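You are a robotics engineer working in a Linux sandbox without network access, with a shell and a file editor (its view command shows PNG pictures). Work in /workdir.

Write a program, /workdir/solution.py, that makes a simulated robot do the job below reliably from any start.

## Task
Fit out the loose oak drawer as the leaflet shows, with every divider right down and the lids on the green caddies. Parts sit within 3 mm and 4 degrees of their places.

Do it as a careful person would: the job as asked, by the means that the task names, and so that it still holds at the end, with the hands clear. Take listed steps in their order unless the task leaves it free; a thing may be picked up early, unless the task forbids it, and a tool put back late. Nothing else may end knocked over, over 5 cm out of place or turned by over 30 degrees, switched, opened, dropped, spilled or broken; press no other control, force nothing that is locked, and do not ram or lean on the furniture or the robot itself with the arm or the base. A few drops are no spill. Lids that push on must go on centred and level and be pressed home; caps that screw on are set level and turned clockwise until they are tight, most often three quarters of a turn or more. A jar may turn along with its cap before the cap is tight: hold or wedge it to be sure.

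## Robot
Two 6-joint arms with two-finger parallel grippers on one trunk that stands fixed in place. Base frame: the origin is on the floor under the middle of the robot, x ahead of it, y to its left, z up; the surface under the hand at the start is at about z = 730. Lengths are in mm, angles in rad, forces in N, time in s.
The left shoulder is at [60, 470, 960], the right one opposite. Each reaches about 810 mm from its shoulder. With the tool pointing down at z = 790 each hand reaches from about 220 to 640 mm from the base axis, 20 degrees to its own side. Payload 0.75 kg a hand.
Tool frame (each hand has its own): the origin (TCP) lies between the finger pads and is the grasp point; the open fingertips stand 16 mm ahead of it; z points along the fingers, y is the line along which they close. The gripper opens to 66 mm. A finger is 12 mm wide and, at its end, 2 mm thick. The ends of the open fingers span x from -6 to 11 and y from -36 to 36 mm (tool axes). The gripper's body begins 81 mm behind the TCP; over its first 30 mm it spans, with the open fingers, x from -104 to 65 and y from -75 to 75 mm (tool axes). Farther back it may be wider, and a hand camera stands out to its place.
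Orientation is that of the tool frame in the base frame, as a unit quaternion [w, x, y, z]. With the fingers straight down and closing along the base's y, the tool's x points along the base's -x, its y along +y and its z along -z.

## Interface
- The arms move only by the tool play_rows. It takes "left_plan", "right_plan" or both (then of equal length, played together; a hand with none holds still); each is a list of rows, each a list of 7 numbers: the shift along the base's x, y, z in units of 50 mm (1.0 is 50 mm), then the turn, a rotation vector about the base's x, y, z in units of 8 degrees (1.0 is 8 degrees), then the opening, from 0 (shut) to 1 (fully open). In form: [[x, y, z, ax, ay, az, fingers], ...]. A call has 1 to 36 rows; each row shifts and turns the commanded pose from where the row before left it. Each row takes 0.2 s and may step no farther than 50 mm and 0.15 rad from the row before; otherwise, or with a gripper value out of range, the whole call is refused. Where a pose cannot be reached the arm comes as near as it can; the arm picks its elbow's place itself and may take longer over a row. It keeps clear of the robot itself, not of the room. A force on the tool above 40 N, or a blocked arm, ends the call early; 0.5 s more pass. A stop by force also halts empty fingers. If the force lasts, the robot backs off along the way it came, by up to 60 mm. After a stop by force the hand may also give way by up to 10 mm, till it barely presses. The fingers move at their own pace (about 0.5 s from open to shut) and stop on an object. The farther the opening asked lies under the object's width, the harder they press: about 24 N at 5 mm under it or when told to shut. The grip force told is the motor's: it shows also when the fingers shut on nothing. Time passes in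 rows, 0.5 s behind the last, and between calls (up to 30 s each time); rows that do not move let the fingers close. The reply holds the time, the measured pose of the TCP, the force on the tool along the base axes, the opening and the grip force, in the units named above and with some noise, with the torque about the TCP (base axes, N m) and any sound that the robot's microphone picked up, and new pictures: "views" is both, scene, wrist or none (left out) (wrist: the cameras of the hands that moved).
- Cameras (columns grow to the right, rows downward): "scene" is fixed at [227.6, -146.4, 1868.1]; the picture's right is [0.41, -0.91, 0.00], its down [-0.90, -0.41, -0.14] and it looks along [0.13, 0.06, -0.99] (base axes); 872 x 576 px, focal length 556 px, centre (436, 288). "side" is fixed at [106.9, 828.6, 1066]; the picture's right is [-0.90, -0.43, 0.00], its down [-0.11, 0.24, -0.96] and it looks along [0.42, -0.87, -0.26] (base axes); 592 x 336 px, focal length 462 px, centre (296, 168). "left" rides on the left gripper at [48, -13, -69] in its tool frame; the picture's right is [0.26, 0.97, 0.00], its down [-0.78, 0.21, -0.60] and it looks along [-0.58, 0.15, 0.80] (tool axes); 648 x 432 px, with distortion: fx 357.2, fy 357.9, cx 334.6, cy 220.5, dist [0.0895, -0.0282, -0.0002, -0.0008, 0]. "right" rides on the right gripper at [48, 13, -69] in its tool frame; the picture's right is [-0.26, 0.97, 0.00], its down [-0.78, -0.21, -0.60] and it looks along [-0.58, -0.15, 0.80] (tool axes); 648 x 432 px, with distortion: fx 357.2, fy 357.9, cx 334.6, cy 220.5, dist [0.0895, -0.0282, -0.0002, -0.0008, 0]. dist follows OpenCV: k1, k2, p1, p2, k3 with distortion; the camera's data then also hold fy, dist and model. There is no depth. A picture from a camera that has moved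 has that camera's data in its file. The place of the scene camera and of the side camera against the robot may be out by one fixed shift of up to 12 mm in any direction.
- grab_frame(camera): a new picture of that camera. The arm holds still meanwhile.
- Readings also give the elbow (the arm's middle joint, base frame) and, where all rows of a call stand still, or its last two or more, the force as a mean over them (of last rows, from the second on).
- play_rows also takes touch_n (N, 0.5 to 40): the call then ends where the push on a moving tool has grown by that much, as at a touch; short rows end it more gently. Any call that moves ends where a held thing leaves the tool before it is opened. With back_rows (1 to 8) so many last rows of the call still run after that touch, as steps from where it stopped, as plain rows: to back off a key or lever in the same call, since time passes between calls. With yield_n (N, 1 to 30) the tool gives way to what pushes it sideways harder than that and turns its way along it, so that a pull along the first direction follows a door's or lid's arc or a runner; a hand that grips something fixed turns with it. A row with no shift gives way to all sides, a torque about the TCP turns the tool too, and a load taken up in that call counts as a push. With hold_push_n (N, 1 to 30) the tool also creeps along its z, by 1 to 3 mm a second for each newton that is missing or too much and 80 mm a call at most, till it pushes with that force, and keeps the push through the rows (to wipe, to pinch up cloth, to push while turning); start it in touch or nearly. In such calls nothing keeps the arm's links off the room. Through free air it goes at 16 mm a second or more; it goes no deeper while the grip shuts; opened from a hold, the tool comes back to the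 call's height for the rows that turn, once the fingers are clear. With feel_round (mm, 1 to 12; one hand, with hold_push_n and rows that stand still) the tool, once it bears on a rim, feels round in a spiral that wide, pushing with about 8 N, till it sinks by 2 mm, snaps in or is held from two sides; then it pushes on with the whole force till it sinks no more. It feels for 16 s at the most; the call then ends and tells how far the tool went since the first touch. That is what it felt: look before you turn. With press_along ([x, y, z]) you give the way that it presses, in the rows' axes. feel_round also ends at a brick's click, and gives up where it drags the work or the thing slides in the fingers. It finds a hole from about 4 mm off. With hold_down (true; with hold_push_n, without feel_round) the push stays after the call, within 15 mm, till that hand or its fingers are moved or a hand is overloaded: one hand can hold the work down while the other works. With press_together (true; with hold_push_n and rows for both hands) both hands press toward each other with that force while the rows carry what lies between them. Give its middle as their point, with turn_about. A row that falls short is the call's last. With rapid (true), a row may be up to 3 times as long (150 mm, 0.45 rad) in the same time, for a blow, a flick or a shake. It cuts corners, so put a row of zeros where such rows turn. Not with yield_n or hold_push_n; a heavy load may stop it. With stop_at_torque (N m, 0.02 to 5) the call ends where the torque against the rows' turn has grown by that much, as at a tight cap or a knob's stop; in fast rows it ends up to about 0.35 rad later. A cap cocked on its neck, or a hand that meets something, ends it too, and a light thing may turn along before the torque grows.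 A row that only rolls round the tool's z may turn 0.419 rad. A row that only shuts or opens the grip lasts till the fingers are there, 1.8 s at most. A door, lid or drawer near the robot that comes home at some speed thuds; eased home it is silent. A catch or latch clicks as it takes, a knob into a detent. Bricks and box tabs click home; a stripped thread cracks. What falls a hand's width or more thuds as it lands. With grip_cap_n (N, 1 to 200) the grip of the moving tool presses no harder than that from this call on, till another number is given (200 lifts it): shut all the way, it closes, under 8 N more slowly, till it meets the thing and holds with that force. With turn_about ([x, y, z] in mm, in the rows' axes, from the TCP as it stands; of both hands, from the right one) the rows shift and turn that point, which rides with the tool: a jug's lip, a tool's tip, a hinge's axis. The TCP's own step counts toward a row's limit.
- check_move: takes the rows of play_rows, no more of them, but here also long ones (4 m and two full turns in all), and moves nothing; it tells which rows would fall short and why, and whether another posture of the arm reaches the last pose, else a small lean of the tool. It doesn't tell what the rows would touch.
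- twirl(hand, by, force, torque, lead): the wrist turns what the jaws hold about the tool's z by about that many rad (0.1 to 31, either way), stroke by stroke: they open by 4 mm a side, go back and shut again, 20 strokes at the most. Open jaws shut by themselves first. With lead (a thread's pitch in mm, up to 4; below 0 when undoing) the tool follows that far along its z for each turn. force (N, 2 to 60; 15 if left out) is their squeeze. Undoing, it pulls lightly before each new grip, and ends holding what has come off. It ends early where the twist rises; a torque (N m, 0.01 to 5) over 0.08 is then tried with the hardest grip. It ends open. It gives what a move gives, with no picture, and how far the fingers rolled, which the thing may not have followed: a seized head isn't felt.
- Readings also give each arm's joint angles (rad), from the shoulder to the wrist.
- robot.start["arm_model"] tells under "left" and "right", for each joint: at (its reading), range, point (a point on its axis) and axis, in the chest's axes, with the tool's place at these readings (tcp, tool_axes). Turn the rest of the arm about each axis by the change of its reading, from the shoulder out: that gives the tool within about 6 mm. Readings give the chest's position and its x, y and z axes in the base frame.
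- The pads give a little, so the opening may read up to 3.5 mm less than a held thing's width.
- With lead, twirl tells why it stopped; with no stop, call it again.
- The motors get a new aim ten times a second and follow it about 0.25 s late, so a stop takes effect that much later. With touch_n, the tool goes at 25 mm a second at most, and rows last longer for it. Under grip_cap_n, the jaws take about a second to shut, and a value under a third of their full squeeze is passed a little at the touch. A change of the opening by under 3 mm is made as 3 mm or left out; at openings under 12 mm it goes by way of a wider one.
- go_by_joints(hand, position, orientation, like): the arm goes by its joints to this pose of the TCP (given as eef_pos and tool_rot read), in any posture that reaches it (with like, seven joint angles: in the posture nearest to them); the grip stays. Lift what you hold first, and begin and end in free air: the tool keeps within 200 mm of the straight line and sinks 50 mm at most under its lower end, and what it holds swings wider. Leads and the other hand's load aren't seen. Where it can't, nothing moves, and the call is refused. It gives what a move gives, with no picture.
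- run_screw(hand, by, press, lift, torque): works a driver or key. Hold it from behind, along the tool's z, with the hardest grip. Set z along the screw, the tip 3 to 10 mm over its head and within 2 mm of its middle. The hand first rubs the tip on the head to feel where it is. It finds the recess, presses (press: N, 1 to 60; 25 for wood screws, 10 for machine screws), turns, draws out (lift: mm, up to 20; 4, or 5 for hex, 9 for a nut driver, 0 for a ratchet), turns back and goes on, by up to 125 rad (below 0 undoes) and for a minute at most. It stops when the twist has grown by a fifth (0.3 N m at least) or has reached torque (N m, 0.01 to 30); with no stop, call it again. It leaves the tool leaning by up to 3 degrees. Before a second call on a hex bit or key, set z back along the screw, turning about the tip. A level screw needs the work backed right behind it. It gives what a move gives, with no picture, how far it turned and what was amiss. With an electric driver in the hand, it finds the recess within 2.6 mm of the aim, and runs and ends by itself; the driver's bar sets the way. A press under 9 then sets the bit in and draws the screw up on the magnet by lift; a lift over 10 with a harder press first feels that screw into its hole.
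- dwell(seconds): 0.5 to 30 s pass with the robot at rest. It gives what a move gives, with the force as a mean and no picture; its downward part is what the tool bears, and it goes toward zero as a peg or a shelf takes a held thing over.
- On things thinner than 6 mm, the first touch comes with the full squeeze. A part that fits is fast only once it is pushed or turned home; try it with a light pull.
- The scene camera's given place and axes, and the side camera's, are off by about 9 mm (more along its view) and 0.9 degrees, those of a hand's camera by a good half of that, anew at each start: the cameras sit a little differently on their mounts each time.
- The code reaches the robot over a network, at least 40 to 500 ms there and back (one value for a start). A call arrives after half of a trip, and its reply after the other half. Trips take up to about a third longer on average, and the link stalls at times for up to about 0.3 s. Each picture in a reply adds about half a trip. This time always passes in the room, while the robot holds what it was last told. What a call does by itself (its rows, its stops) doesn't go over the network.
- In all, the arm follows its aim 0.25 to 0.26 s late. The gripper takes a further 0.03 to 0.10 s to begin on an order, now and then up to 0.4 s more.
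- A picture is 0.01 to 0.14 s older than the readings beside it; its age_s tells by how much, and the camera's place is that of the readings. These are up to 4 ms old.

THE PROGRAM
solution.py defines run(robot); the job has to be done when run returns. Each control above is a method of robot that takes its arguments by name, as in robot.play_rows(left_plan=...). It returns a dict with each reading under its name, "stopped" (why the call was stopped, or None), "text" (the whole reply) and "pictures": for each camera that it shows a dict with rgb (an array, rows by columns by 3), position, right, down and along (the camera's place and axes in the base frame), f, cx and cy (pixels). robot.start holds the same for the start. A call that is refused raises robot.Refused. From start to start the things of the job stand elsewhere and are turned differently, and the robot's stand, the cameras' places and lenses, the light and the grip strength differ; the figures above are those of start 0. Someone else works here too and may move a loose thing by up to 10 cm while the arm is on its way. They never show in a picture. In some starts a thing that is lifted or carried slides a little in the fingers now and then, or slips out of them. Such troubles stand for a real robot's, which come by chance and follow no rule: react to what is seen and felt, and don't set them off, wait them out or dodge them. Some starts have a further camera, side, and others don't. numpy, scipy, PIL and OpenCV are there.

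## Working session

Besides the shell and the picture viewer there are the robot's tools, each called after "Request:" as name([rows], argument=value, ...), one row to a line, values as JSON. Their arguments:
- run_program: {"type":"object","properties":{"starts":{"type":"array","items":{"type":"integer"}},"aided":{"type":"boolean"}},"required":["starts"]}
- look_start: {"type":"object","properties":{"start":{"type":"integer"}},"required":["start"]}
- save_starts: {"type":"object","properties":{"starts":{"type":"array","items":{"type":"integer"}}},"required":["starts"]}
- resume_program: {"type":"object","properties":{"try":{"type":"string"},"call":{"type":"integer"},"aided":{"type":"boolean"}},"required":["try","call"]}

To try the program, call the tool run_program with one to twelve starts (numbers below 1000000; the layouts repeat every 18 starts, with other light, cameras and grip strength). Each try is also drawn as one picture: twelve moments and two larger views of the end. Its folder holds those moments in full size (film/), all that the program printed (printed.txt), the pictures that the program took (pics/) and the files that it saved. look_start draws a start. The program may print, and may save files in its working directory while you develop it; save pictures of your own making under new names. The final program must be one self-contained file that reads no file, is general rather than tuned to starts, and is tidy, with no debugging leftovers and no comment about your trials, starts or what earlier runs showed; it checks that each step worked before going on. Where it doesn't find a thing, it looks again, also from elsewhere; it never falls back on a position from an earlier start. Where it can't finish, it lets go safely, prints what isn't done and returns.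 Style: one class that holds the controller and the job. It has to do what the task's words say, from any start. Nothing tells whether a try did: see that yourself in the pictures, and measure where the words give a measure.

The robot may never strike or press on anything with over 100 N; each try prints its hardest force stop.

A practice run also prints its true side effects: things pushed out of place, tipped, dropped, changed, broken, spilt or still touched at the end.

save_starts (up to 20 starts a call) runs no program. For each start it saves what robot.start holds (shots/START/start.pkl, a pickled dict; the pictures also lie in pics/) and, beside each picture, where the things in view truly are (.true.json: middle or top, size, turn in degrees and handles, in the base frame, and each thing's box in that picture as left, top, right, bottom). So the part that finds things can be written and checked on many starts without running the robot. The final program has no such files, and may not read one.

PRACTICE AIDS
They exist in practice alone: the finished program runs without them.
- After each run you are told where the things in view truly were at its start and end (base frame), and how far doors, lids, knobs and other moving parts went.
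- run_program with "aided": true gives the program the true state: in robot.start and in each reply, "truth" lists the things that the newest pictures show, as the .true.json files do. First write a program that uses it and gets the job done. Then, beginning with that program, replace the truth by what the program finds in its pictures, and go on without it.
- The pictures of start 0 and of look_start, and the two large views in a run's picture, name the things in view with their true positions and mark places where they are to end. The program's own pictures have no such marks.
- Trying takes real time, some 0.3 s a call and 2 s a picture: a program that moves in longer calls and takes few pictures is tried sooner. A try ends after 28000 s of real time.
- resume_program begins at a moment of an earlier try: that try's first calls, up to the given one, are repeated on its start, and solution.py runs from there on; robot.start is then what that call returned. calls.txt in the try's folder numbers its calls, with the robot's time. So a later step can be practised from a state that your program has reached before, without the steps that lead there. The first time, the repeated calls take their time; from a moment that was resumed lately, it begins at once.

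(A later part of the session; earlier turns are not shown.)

View /workdir/pics/m0.png

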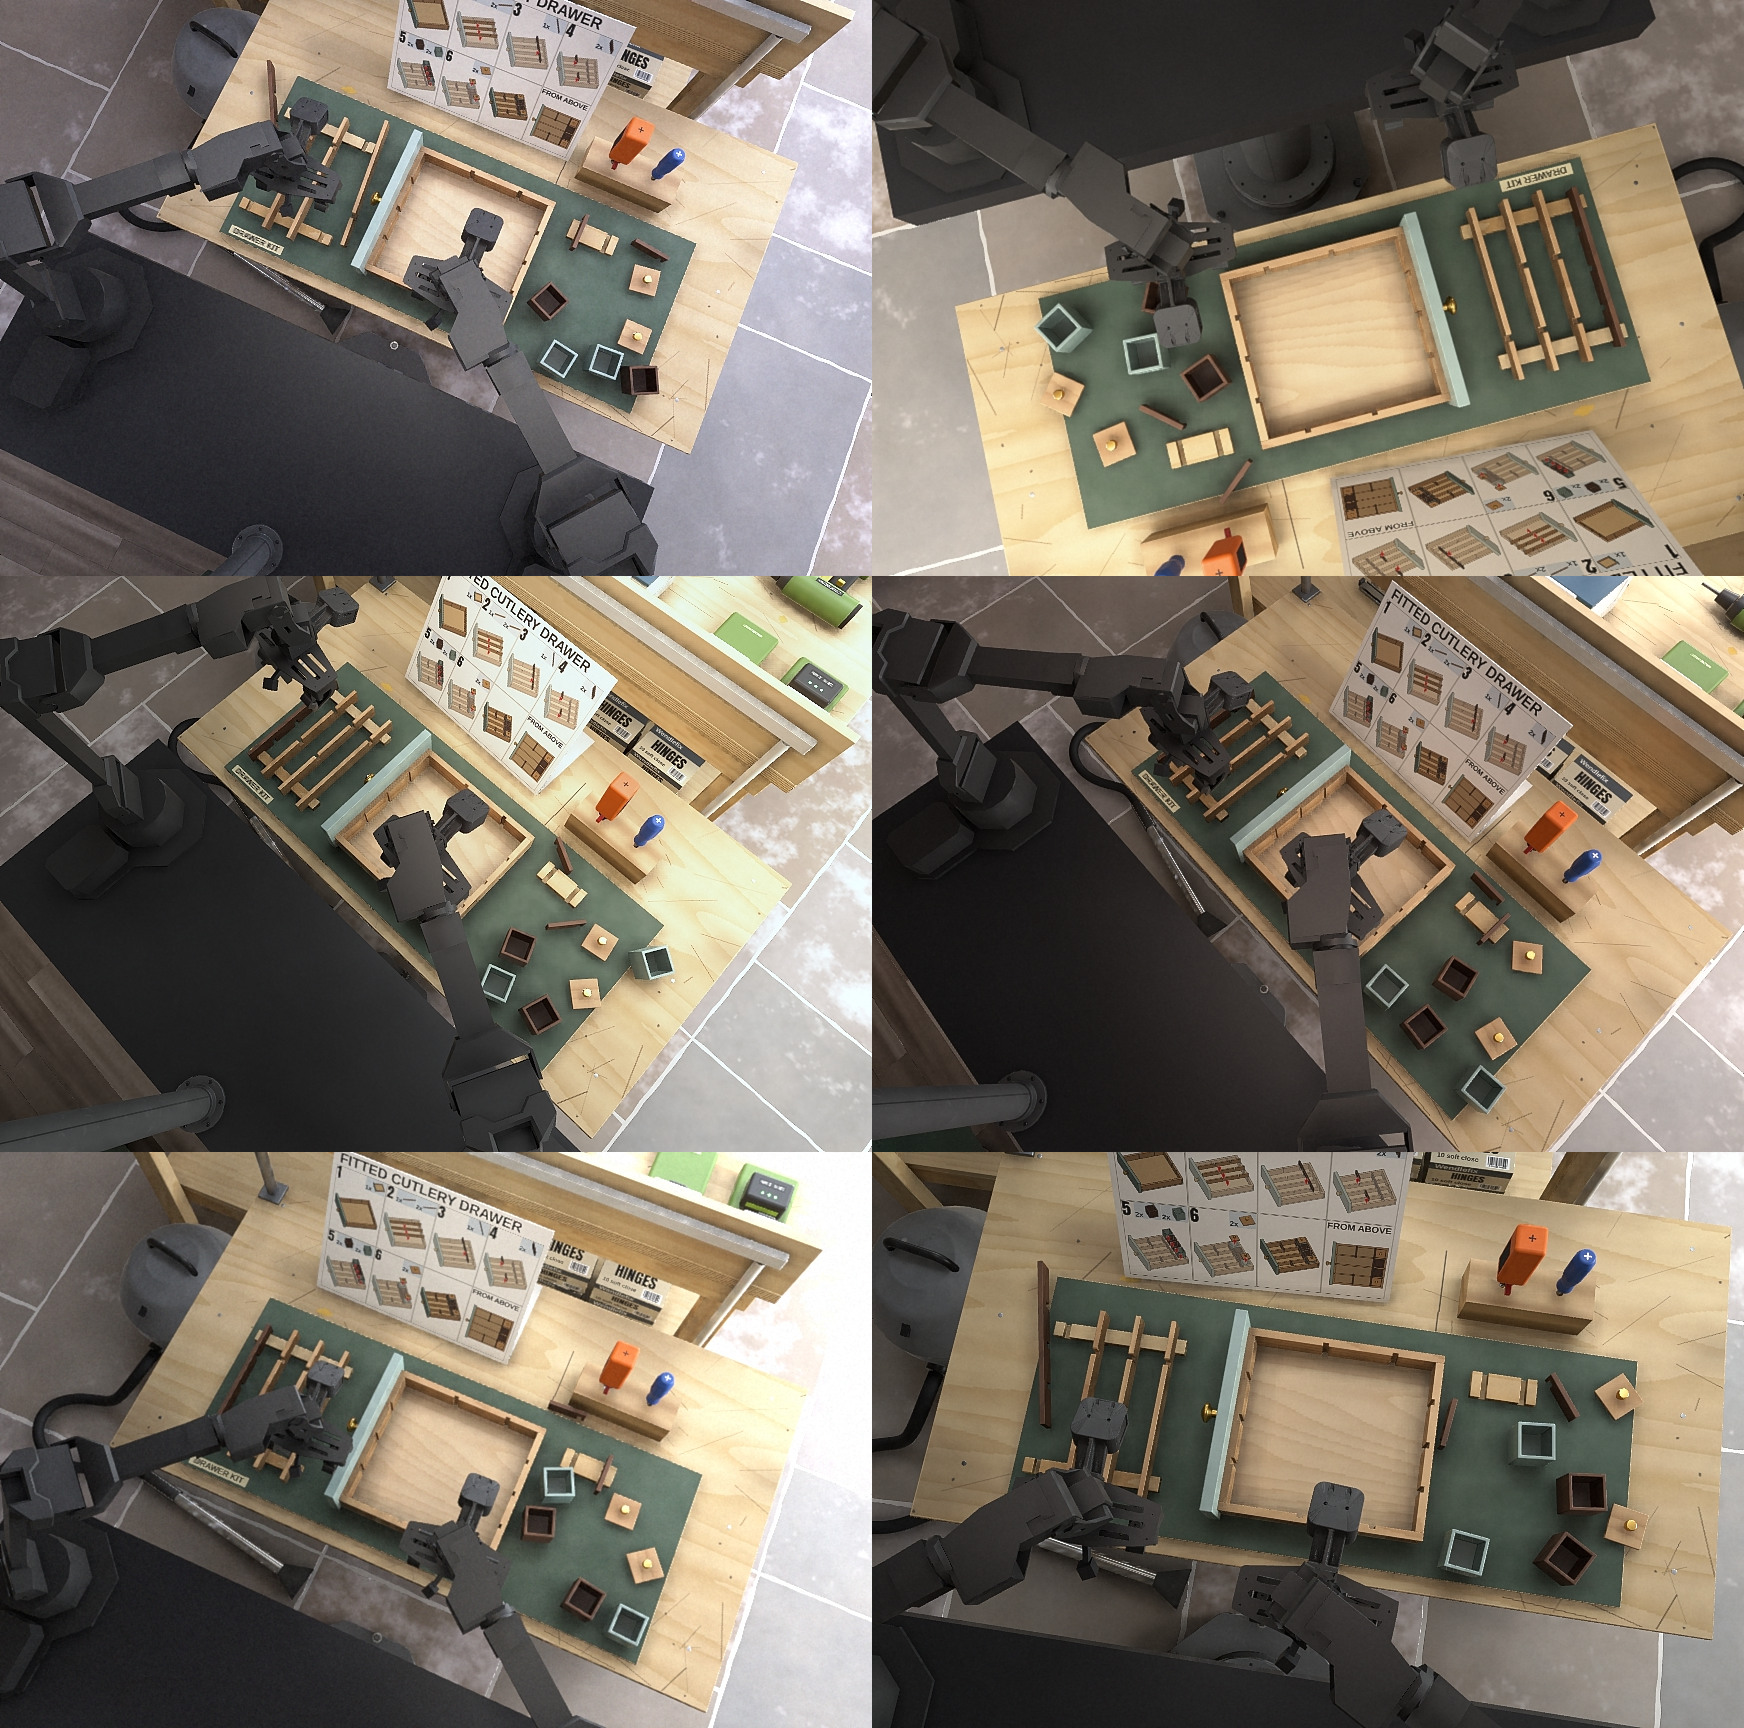

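View /workdir/pics/m1.png

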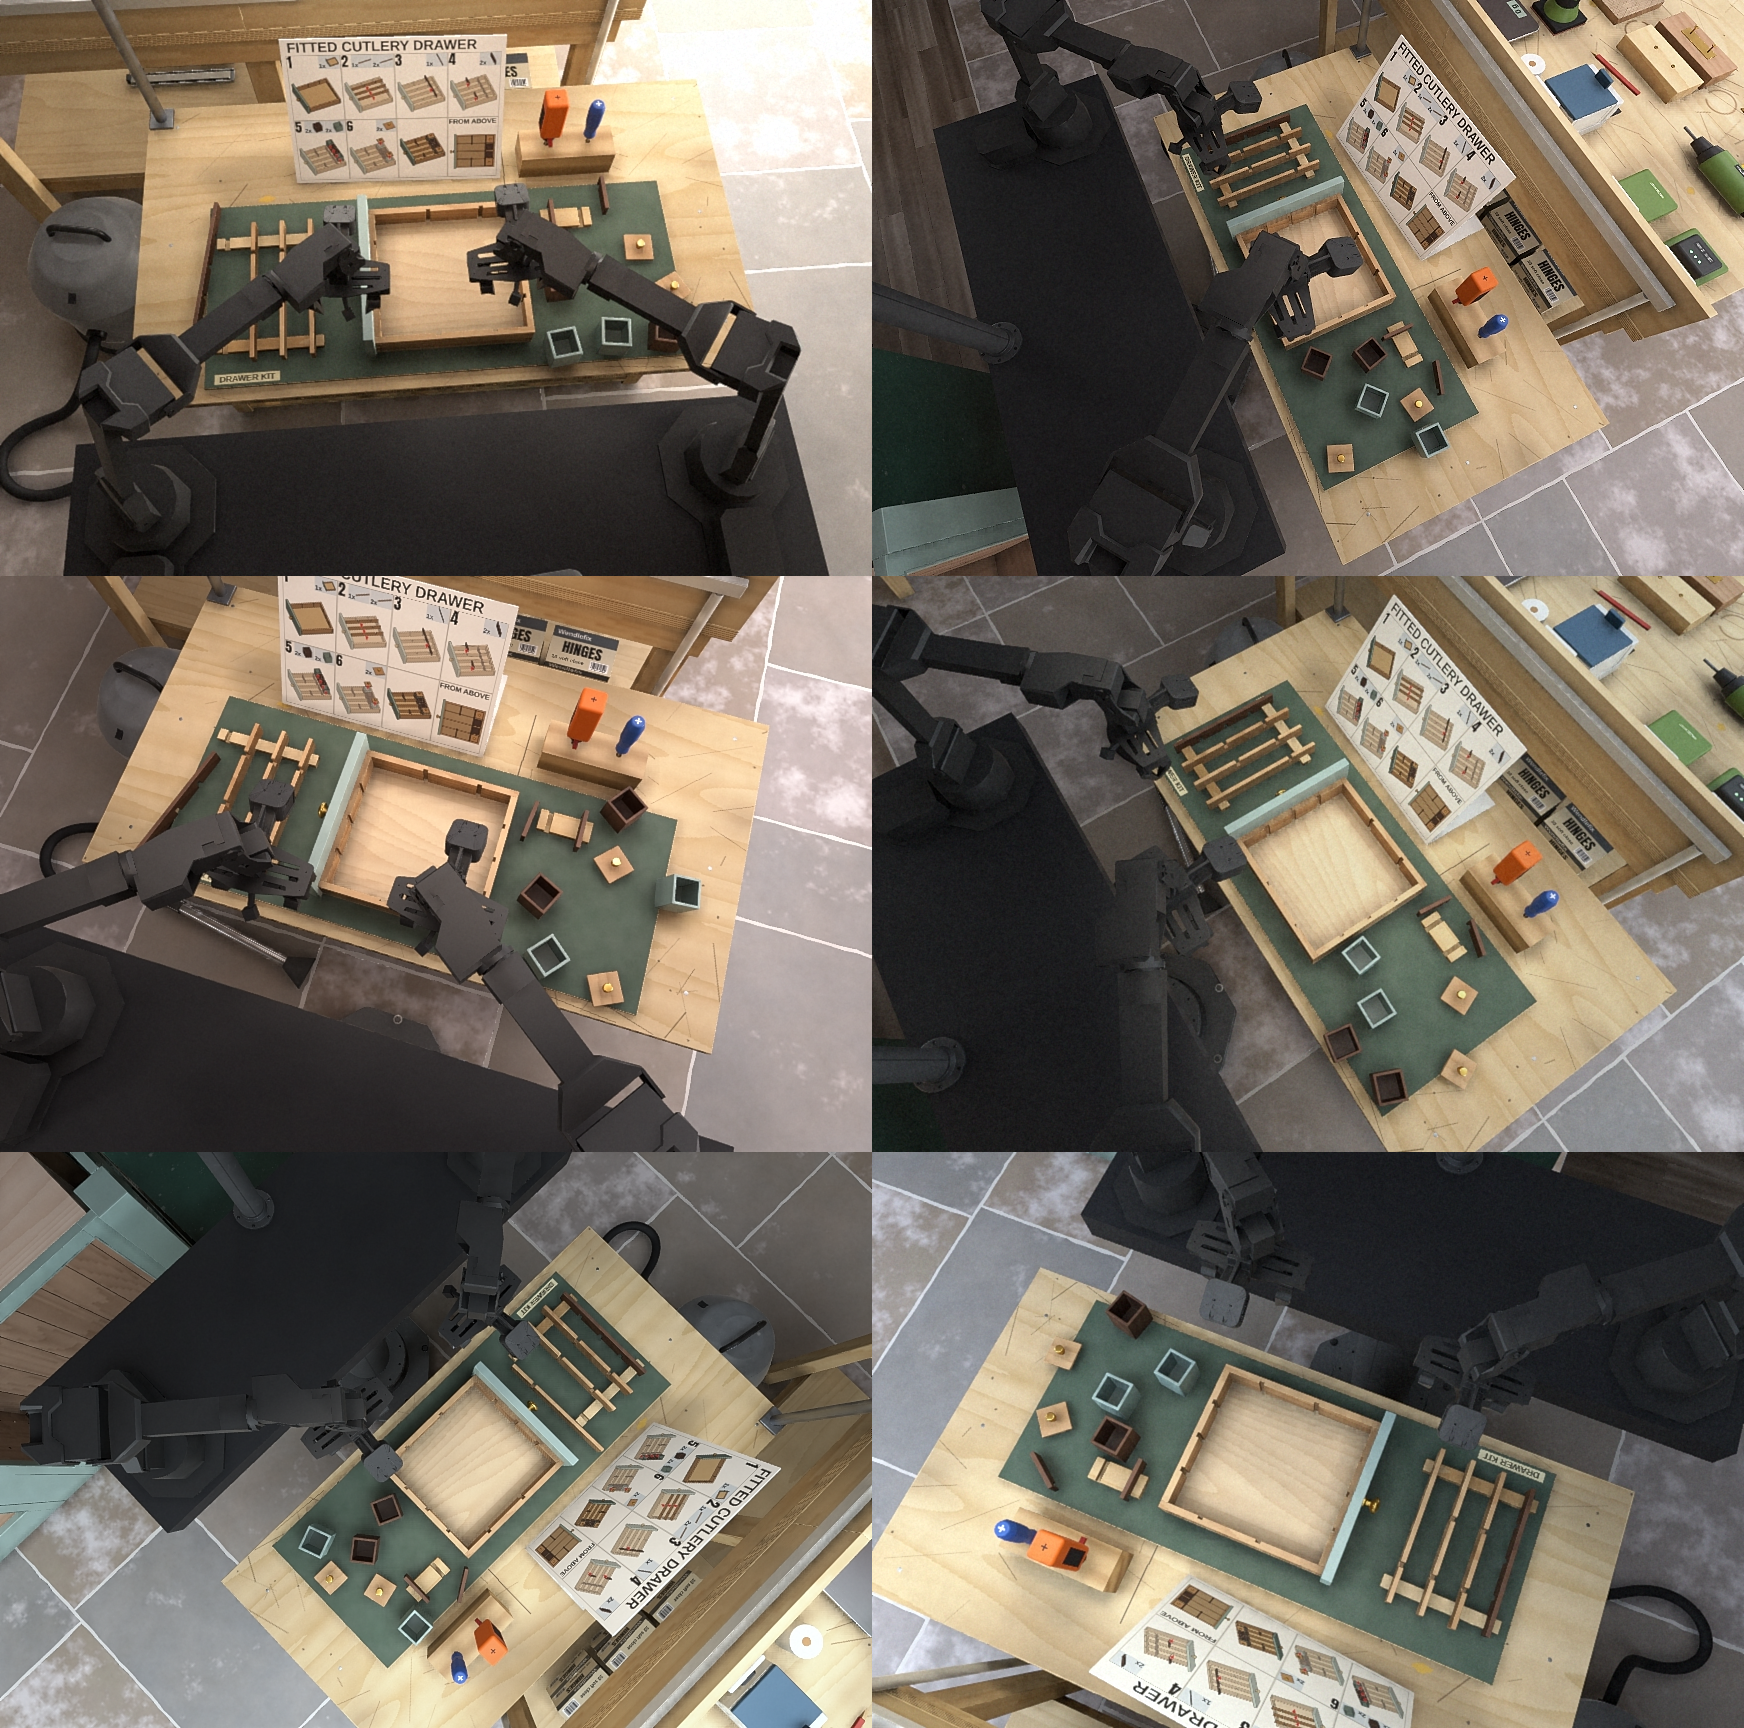

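View /workdir/pics/m2.png

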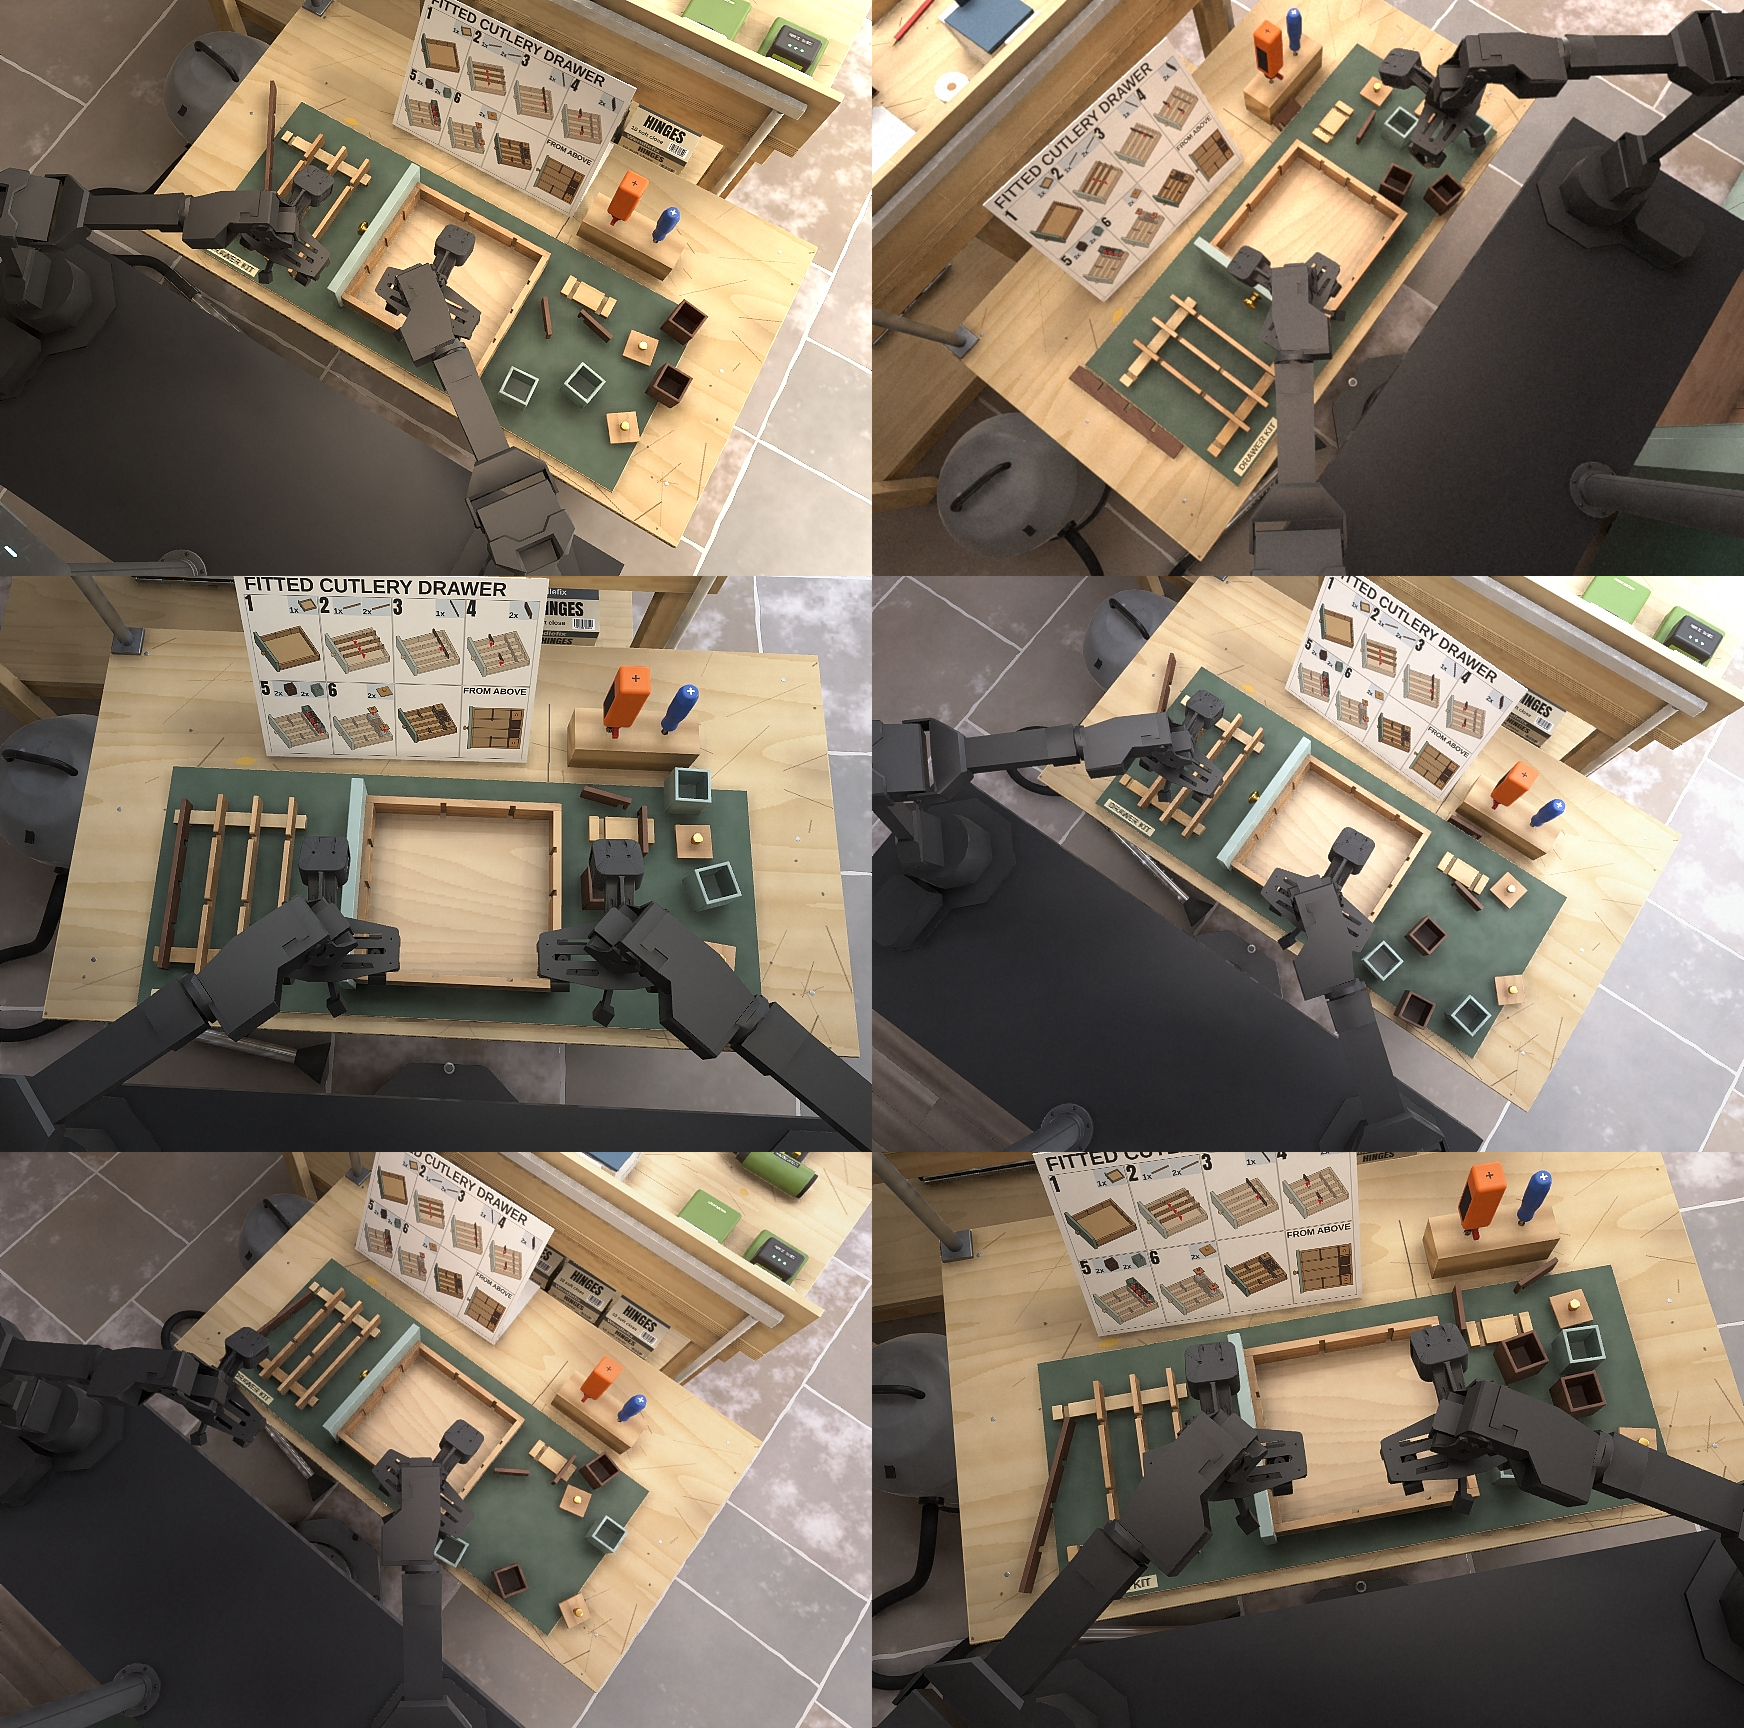

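```bash
cd /workdir; python3 -c "
import json,pickle
for s in range(18):
    t=json.load(open(f'shots/{s}/pics/000_scene.true.json'))
    for x in t['things']:
        if x.get('tilt',0)!=0 or (x.get('foot_top_z',[739])[0] not in (739,743) and 'board' not in x['name']) or 'size' not in x: print(s,x)
"
mkdir -p dev; cat > dev/base.py <<'EOF'
import numpy as np, pickle, json
from scipy.spatial.transform import Rotation as Rot
DOWN = np.array([[-1.,0,0],[0,1,0],[0,0,-1]])
def Rz(d): return Rot.from_euler('z',d,degrees=True).as_matrix()
def Ry(d): return Rot.from_euler('y',d,degrees=True).as_matrix()
def Rx(d): return Rot.from_euler('x',d,degrees=True).as_matrix()
def q2m(q): return Rot.from_quat([q[1],q[2],q[3],q[0]]).as_matrix()
class Bot:
    def __init__(s, robot):
        s.r=robot; s.last=robot.start; s.log=[]
        s.cmd={h:[np.array(robot.start[h+'_eef_pos']), q2m(robot.start[h+'_tool_rot']), 1.0] for h in ('left','right')}
    def pose(s,h): return np.array(s.last[h+'_eef_pos']), q2m(s.last[h+'_tool_rot'])
    def rows(s,h,p=None,R=None,g=None,step=40,n=None,hold=0):
        p0,R0,g0=s.cmd[h]
        p=p0 if p is None else np.array(p,float); R=R0 if R is None else R; g=g0 if g is None else g
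        rv=Rot.from_matrix(R@R0.T).as_rotvec()
        if n is None: n=int(max(1,np.ceil(np.linalg.norm(p-p0)/step),np.ceil(np.linalg.norm(rv)/0.14)))
        row=list((p-p0)/n/50)+list(np.degrees(rv)/8/n)+[g]
        s.cmd[h]=[p,R,g]
        return [row]*n+[[0]*6+[g]]*hold
    def go(s,h,p=None,R=None,g=None,step=40,n=None,hold=0,tag='',**kw):
        rows=s.rows(h,p,R,g,step,n,hold)
        for i in range(0,len(rows),36):
            s.last=s.r.play_rows(**{h+'_plan':rows[i:i+36]},**kw)
        s.rec(h,tag)
        return s.last
    def rec(s,h,tag):
        p,R=s.pose(h)
        s.log.append(dict(tag=tag,h=h,cmd=[np.array(a) for a in s.cmd[h]],rep=dict(s.last)))
        print(tag,h,'t %.1f'%s.last['time'],'cmd',s.cmd[h][0].round(1),'err',(p-s.cmd[h][0]).round(1),'rot',np.degrees(Rot.from_matrix(R@s.cmd[h][1].T).as_rotvec()).round(1),'F',s.last[h+'_wrist_force'],'w',s.last[h+'_gripper_width'],s.last['stopped'])
    def grab(s,cam,tag=''):
        s.last=s.r.grab_frame(camera=cam); s.log.append(dict(tag=tag,h=cam,rep=dict(s.last))); return s.last
    def save(s): pickle.dump(s.log,open('log.pkl','wb'))
EOF
cat > dev/e1.py <<'EOF'
def run(robot):
    b=Bot(robot)
    b.go('left',[330,420,1050],DOWN,tag='park')
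    print(b.last['text'])
    for z,y,t in [(1000,30,30),(1000,-120,30),(900,30,35),(900,-120,35)]:
        b.go('right',[590,y,z],Ry(-t)@DOWN,hold=2,views='wrist',tag='leaflet')
    print(b.last['text']); print(b.last.keys())
    b.go('right',[520,-75,950],DOWN,hold=2,views='wrist')
    b.go('right',[400,-75,950],DOWN,hold=2,views='wrist')
    b.go('right',[470,-75,900],Rz(90)@DOWN,hold=2,views='wrist')
    b.go('right',[430,-400,900],DOWN,hold=2,views='both')
    b.go('left',[420,250,880],DOWN,hold=2,views='wrist')
    b.go('left',[460,250,880],Rz(-90)@DOWN,hold=2,views='wrist')
    b.save()
EOF
cat dev/base.py dev/e1.py > solution.py
```

```text
1 {'name': 'electric cross screwdriver', 'centre': [779.0, -217.0, 889.0], 'size': [42.0, 42.0, 134.0], 'yaw': -90.0, 'tilt': 0, 'foot_top_z': [822.0, 956.0], 'box': [329, 535, 375, 576]}
1 {'name': 'way bar (green end pushed in: it drives in; red: o', 'centre': [774.0, -217.0, 838.0], 'moves': 'slides', 'axis': [-1.0, 0.0, -0.01], 'now': 5.0, 'shut_open': [-5.0, 5.0], 'box': [352, 527, 360, 538]}
2 {'name': 'painted caddy', 'centre': [527.0, -419.0, 765.0], 'size': [54.0, 54.0, 58.0], 'yaw': -123.0, 'tilt': 11, 'foot_top_z': [729.0, 800.0], 'box': [628, 369, 675, 404]}
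2 {'name': 'electric cross screwdriver', 'centre': [679.0, -167.0, 889.0], 'size': [42.0, 42.0, 134.0], 'yaw': -90.0, 'tilt': 0, 'foot_top_z': [822.0, 956.0], 'box': [595, 196, 641, 245]}
3 {'name': 'electric cross screwdriver', 'centre': [729.0, -267.0, 889.0], 'size': [42.0, 42.0, 134.0], 'yaw': -90.0, 'tilt': 0, 'foot_top_z': [822.0, 956.0], 'box': [652, 225, 706, 277]}
4 {'name': 'short walnut divider', 'centre': [727.0, -218.0, 746.0], 'size': [75.0, 8.0, 32.0], 'yaw': -87.0, 'tilt': 0, 'foot_top_z': [730.0, 762.0], 'box': [547, 248, 587, 269]}
6 {'name': 'electric cross screwdriver', 'centre': [729.0, -267.0, 889.0], 'size': [42.0, 42.0, 134.0], 'yaw': -90.0, 'tilt': 0, 'foot_top_z': [822.0, 956.0], 'box': [538, 89, 570, 142]}
7 {'name': 'electric cross screwdriver', 'centre': [729.0, -317.0, 889.0], 'size': [42.0, 42.0, 134.0], 'yaw': -90.0, 'tilt': 0, 'foot_top_z': [822.0, 956.0], 'box': [583, 267, 626, 306]}
8 {'name': 'painted caddy', 'centre': [562.0, -468.0, 765.0], 'size': [54.0, 54.0, 58.0], 'yaw': 8.0, 'tilt': 13, 'foot_top_z': [729.0, 800.0], 'box': [654, 298, 701, 337]}
9 {'name': 'caddy lid', 'centre': [553.0, -511.0, 752.0], 'size': [54.0, 54.0, 31.0], 'yaw': 116.0, 'tilt': 16, 'foot_top_z': [727.0, 777.0], 'box': [568, 473, 606, 514]}
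13 {'name': 'long walnut divider', 'centre': [543.0, 389.0, 734.0], 'size': [260.0, 8.0, 32.0], 'yaw': 1.0, 'tilt': 90, 'foot_top_z': [730.0, 738.0], 'box': [196, 365, 312, 459]}
13 {'name': 'short walnut divider', 'centre': [680.0, -303.0, 741.0], 'size': [75.0, 8.0, 32.0], 'yaw': 90.0, 'tilt': 56, 'foot_top_z': [729.0, 754.0], 'box': [399, 97, 430, 132]}
13 {'name': 'electric cross screwdriver', 'centre': [729.0, -317.0, 889.0], 'size': [42.0, 42.0, 134.0], 'yaw': -90.0, 'tilt': 0, 'foot_top_z': [822.0, 956.0], 'box': [381, 20, 412, 79]}
14 {'name': 'electric cross screwdriver', 'centre': [729.0, -217.0, 889.0], 'size': [42.0, 42.0, 134.0], 'yaw': -90.0, 'tilt': 0, 'foot_top_z': [822.0, 956.0], 'box': [603, 90, 651, 154]}
14 {'name': 'way bar (green end pushed in: it drives in; red: o', 'centre': [724.0, -217.0, 838.0], 'moves': 'slides', 'axis': [-1.0, 0.0, -0.01], 'now': 5.0, 'shut_open': [-5.0, 5.0], 'box': [612, 151, 619, 163]}
15 {'name': 'long walnut divider', 'centre': [528.0, 372.0, 755.0], 'size': [260.0, 8.0, 32.0], 'yaw': -153.0, 'tilt': 4, 'foot_top_z': [730.0, 779.0], 'box': [285, 77, 304, 137]}
15 {'name': 'short walnut divider', 'centre': [671.0, -300.0, 746.0], 'size': [75.0, 8.0, 32.0], 'yaw': -89.0, 'tilt': 0, 'foot_top_z': [730.0, 762.0], 'box': [575, 239, 612, 264]}
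16 {'name': 'caddy lid', 'centre': [410.0, -563.0, 752.0], 'size': [54.0, 54.0, 31.0], 'yaw': -119.0, 'tilt': 15, 'foot_top_z': [727.0, 776.0], 'box': [558, 441, 591, 477]}
```

Request:
run_program(starts=[0], aided=true)

```text
start 0: the program ran to its end; ended at 30 s after 11 calls; force stops 0; side effects: none; picture: runs/002_start0/film.png
truly, at the start (base frame, mm): lane divider middle [467.0, 275.0, 759.0], turned 0.0 degrees; one-slot divider middle [498.0, 128.0, 755.0], turned -174.0 degrees; lane divider middle [467.0, 220.0, 759.0], turned 0.0 degrees; long walnut divider middle [545.0, 362.0, 755.0], turned -150.0 degrees; short walnut divider middle [580.0, -315.0, 759.0], turned 0.0 degrees; short walnut divider middle [605.0, -461.0, 755.0], turned -97.0 degrees; painted caddy middle [355.0, -452.0, 768.0], turned -87.0 degrees; walnut caddy middle [352.0, -531.0, 768.0], turned 116.0 degrees; walnut caddy middle [421.0, -309.0, 768.0], turned 156.0 degrees; painted caddy middle [324.0, -367.0, 768.0], turned -99.0 degrees; caddy lid middle [430.0, -498.0, 754.0], turned -90.0 degrees; caddy lid middle [545.0, -475.0, 754.0], turned -82.0 degrees; loose oak drawer middle [470.0, -75.0, 789.0], turned 180.0 degrees; drawer kit board middle [475.0, -90.0, 741.0], turned -90.0 degrees
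truly, at the end (base frame, mm): lane divider middle [467.0, 275.0, 759.0], turned 0.0 degrees; one-slot divider middle [498.0, 128.0, 755.0], turned -174.0 degrees; lane divider middle [467.0, 220.0, 759.0], turned 0.0 degrees; long walnut divider middle [545.0, 362.0, 755.0], turned -150.0 degrees; short walnut divider middle [580.0, -315.0, 759.0], turned 0.0 degrees; short walnut divider middle [605.0, -461.0, 755.0], turned -97.0 degrees; painted caddy middle [355.0, -452.0, 768.0], turned -87.0 degrees; walnut caddy middle [352.0, -531.0, 768.0], turned 116.0 degrees; walnut caddy middle [421.0, -309.0, 768.0], turned 156.0 degrees; painted caddy middle [324.0, -367.0, 768.0], turned -99.0 degrees; caddy lid middle [430.0, -498.0, 754.0], turned -90.0 degrees; caddy lid middle [545.0, -475.0, 754.0], turned -82.0 degrees; loose oak drawer middle [470.0, -75.0, 789.0], turned 180.0 degrees; drawer kit board middle [475.0, -90.0, 741.0], turned -90.0 degrees; cross screwdriver middle [730.0, -401.0, 831.0], turned -90.0 degrees; electric cross screwdriver middle [729.0, -317.0, 889.0], turned -90.0 degrees
truly, parts that move: way bar (green end pushed in: it drives in; red: o slides from -5 (shut) to 5 (open) mm: 5 at the start, 5 to 5 on the way, 5 at the end
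30. 1000.] err [-113.5  -72.1    5.7] rot [ 0.1 12.9  0.4] F [-6.6, -7.4, -1.7] w 66.1 None
leaflet right t 6.7 cmd [ 590. -120. 1000.] err [-110.9  -70.9   -7.1] rot [-1.  14.   0.2] F [10.2, 8.4, 2.5] w 66.1 None
leaflet right t 9.0 cmd [590.  30. 900.] err [-111.9  -75.6    5.4] rot [-0.1 13.   0.3] F [-1.7, -2.2, 1.1] w 66.1 None
leaflet right t 11.1 cmd [ 590. -120.  900.] err [-113.2  -73.5   -4.6] rot [-0.8 14.1  0.2] F [8.7, 7.5, -1.7] w 66.1 None
time: 11.1
left_eef_pos: [332.5, 418.8, 1051.8]
left_tool_rot: [-0.004, -0.001, 1.0, -0.003]
left_wrist_force: [5.3, -1.0, 0.9]
left_mean force: [4.97, -1.13, 0.37]
left_wrist_torque: [0.01, -0.17, 0.01]
left_gripper_width: 66.1
left_grasp_force: 0.0
left_joint angles: [0.18, -0.264, 0.0, 1.88, 0.009, 1.534, 0.18]
left_elbow: [40.1, 474.0, 1265.1]
right_eef_pos: [476.8, -193.5, 895.4]
right_tool_rot: [0.181, -0.004, 0.983, -0.006]
right_wrist_force: [8.7, 7.5, -1.7]
right_mean force: [8.64, 7.09, -1.34]
right_wrist_torque: [-0.22, 0.16, -0.05]
right_gripper_width: 66.1
right_grasp_force: 0.1
right_joint angles: [0.679, 0.407, 0.0, 1.613, -0.311, 0.864, 0.841]
right_elbow: [195.0, -361.1, 1212.0]
right joints allow a turn about the tool's z of: [2.094, -3.84]
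chest position: [0.0, -0.1, 960.0]
chest axes: [[1.0, 0.0, 0.0], [0.0, 1.0, 0.0], [0.0, 0.0, 1.0]]
dict_keys(['stopped', 'text', 'time', 'left_eef_pos', 'left_tool_rot', 'left_wrist_force', 'left_mean force', 'left_wrist_torque', 'left_gripper_width', 'left_grasp_force', 'left_joint angles', 'left_elbow', 'right_eef_pos', 'right_tool_rot', 'right_wrist_force', 'right_mean force', 'right_wrist_torque', 'right_gripper_width', 'right_grasp_force', 'right_joint angles', 'right_elbow', "right joints allow a turn about the tool's z of", 'chest position', 'chest axes', 'truth', 'pictures'])
 right t 13.5 cmd [520. -75. 950.] err [-111.9  -76.7    8.7] rot [ 0.1 12.5  0.1] F [-10.9, -8.3, -3.9] w 66.1 None
 right t 15.4 cmd [400. -75. 950.] err [-110.1  -73.8    1.3] rot [-1.  13.3 -0.1] F [7.7, 7.7, 0.6] w 66.1 None
 right t 19.2 cmd [470. -75. 900.] err [-113.1  -75.7   11.4] rot [-12.3   1.2  -0.5] F [-1.5, -2.8, 2.1] w 66.1 None
 right t 22.9 cmd [ 430. -400.  900.] err [-112.3  -73.2    8.2] rot [ 0.7 13.7  0.3] F [9.2, 0.5, -1.2] w 66.1 None
 left t 25.8 cmd [420. 250. 880.] err [-4.4  2.4  4.1] rot [-0.2  0.3  0.1] F [-7.4, 4.7, 0.4] w 66.1 None
 left t 29.6 cmd [460. 250. 880.] err [-2.3  0.8  4.3] rot [-0.4  1.7 -0.2] F [-9.2, 5.2, -0.9] w 66.1 None
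```

```bash
cd /workdir; ls runs/002_start0 runs/002_start0/pics; head -c 3500 runs/002_start0/printed.txt; cat runs/002_start0/calls.txt | cut -c1-300
```

```text
runs/002_start0:
calls.txt
film
film.png
log.pkl
pics
printed.txt
solution.py

runs/002_start0/pics:
000_left.json
000_left.png
000_right.json
000_right.png
000_scene.json
000_scene.png
000_side.json
000_side.png
002_right.json
002_right.png
003_right.json
003_right.png
005_right.json
005_right.png
006_right.json
006_right.png
007_right.json
007_right.png
009_right.json
009_right.png
010_right.json
010_right.png
012_right.json
012_right.png
012_scene.json
012_scene.png
013_left.json
013_left.png
014_left.json
014_left.png
park left t 2.3 cmd [ 330.  420. 1050.] err [ 4.3 -3.1  2. ] rot [-0.5  0.3  0. ] F [7.8, -2.3, 2.6] w 66.1 None
time: 2.3
left_eef_pos: [334.3, 416.9, 1052.0]
left_tool_rot: [-0.003, 0.0, 1.0, -0.004]
left_wrist_force: [7.8, -2.3, 2.6]
left_wrist_torque: [0.02, -0.27, 0.0]
left_gripper_width: 66.1
left_grasp_force: 0.1
left_joint angles: [0.185, -0.258, 0.0, 1.874, 0.009, 1.531, 0.182]
left_elbow: [41.1, 473.9, 1264.9]
right_eef_pos: [324.0, -143.4, 1017.4]
right_tool_rot: [-0.003, -0.001, 1.0, -0.003]
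right_wrist_force: [-1.2, -1.6, -1.3]
right_wrist_torque: [0.09, -0.11, -0.02]
right_gripper_width: 66.1
right_grasp_force: 0.0
right_joint angles: [0.89, 0.216, 0.0, 1.431, 0.002, 1.504, 0.888]
right_elbow: [137.0, -374.9, 1240.0]
left joints allow a turn about the tool's z of: [3.142, -2.793]
chest position: [0.0, -0.1, 960.0]
chest axes: [[1.0, 0.0, 0.0], [0.0, 1.0, 0.0], [0.0, 0.0, 1.0]]
leaflet right t 4.3 cmd [ 590.   30. 1000.] err [-113.5  -72.1    5.7] rot [ 0.1 12.9  0.4] F [-6.6, -7.4, -1.7] w 66.1 None
leaflet right t 6.7 cmd [ 590. -120. 1000.] err [-110.9  -70.9   -7.1] rot [-1.  14.   0.2] F [10.2, 8.4, 2.5] w 66.1 None
leaflet right t 9.0 cmd [590.  30. 900.] err [-111.9  -75.6    5.4] rot [-0.1 13.   0.3] F [-1.7, -2.2, 1.1] w 66.1 None
leaflet right t 11.1 cmd [ 590. -120.  900.] err [-113.2  -73.5   -4.6] rot [-0.8 14.1  0.2] F [8.7, 7.5, -1.7] w 66.1 None
time: 11.1
left_eef_pos: [332.5, 418.8, 1051.8]
left_tool_rot: [-0.004, -0.001, 1.0, -0.003]
left_wrist_force: [5.3, -1.0, 0.9]
left_mean force: [4.97, -1.13, 0.37]
left_wrist_torque: [0.01, -0.17, 0.01]
left_gripper_width: 66.1
left_grasp_force: 0.0
left_joint angles: [0.18, -0.264, 0.0, 1.88, 0.009, 1.534, 0.18]
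left_elbow: [40.1, 474.0, 1265.1]
right_eef_pos: [476.8, -193.5, 895.4]
right_tool_rot: [0.181, -0.004, 0.983, -0.006]
right_wrist_force: [8.7, 7.5, -1.7]
right_mean force: [8.64, 7.09, -1.34]
right_wrist_torque: [-0.22, 0.16, -0.05]
right_gripper_width: 66.1
right_grasp_force: 0.1
right_joint angles: [0.679, 0.407, 0.0, 1.613, -0.311, 0.864, 0.841]
right_elbow: [195.0, -361.1, 1212.0]
right joints allow a turn about the tool's z of: [2.094, -3.84]
chest position: [0.0, -0.1, 960.0]
chest axes: [[1.0, 0.0, 0.0], [0.0, 1.0, 0.0], [0.0, 0.0, 1.0]]
dict_keys(['stopped', 'text', 'time', 'left_eef_pos', 'left_tool_rot', 'left_wrist_force', 'left_mean force', 'left_wrist_torque', 'left_gripper_width', 'left_grasp_force', 'left_joint angles', 'left_elbow', 'right_eef_pos', 'right_tool_rot', 'right_wrist_force', 'right_mean force', 'right_wrist_torque', 'right_gripper_width', 'right_grasp_force', 'right_joint angles', 'right_elbow', "right joints allow a turn about the tool's z of", 'chest position', 'chest axes', 'truth', 'pictures'])
 right t 13.5 cmd [520. -75. 950.] err [-111.9  -76.7    8.7] rot [ 0.1 12.5  0.1] F [-10.9, -8.3, -3.9] w 66.1 None
 right t 15.4 cmd [400. -75. 950.] err [-110.1  -73.8    1.3] rot [-1.  13.3 -0.1] F [7.7, 7.7, 0.6] w 66.1 None
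 right t 19.2 cmd [470. -75. 900.] err [-113.1  -75.7   11.4] rot [-12.3   1.2  -0.5] F [-1.5, -2.8, 2.1] w 66.1 None
 right t 22.9 cmd [ 430. -400.  900.] err [-112.3  -73.2    8.2] rot [ 0.7 13.7  0.3] F [9.2, 0.5, -1.2] w 66.1 None
 left t 25.8 cmd [420. 250. 880.] err [-4.4  2.4  4.1] rot [-0.2  0.3  0.1] F [-7.4, 4.7, 0.4] w 66.1 None
 left t 29.6 cmd [460. 250. 880.] err [-2.3  0.8  4.3] rot [-0.4  1.7 -0.2] F [-9.2, 5.2, -0.9] w 66.1 None
1 2.3 s play_rows
2 4.3 s play_rows
3 6.7 s play_rows
4 9.0 s play_rows
5 11.1 s play_rows
6 13.5 s play_rows
7 15.4 s play_rows
8 19.2 s play_rows
9 22.9 s play_rows
10 25.8 s play_rows
11 29.6 s play_rows
```

```bash
cd /workdir; cat > dev/mont.py <<'EOF'
import sys
from PIL import Image, ImageDraw
def mont(files,out,cols=2,scale=1.0,rot=False):
    ims=[Image.open(f).convert('RGB') for f in files]
    if rot: ims=[i.rotate(180) for i in ims]
    w=int(max(i.width for i in ims)*scale);h=int(max(i.height for i in ims)*scale)
    W=Image.new('RGB',(w*cols,h*((len(ims)+cols-1)//cols)))
    for k,(i,f) in enumerate(zip(ims,files)):
        i=i.resize((int(i.width*scale),int(i.height*scale)),Image.LANCZOS)
        ImageDraw.Draw(i).text((3,3),f.split('/')[-1],fill=(255,255,0))
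        W.paste(i,((k%cols)*w,(k//cols)*h))
    W.save(out)
if __name__=='__main__':
    a=sys.argv
    mont(a[4:],a[1],int(a[2]),abs(float(a[3])),float(a[3])<0)
EOF
P=runs/002_start0/pics; python3 dev/mont.py pics/a.png 2 -1.3 $P/002_right.png $P/005_right.png $P/007_right.png $P/010_right.png $P/013_left.png $P/014_left.png
```

```text
(no output)
```

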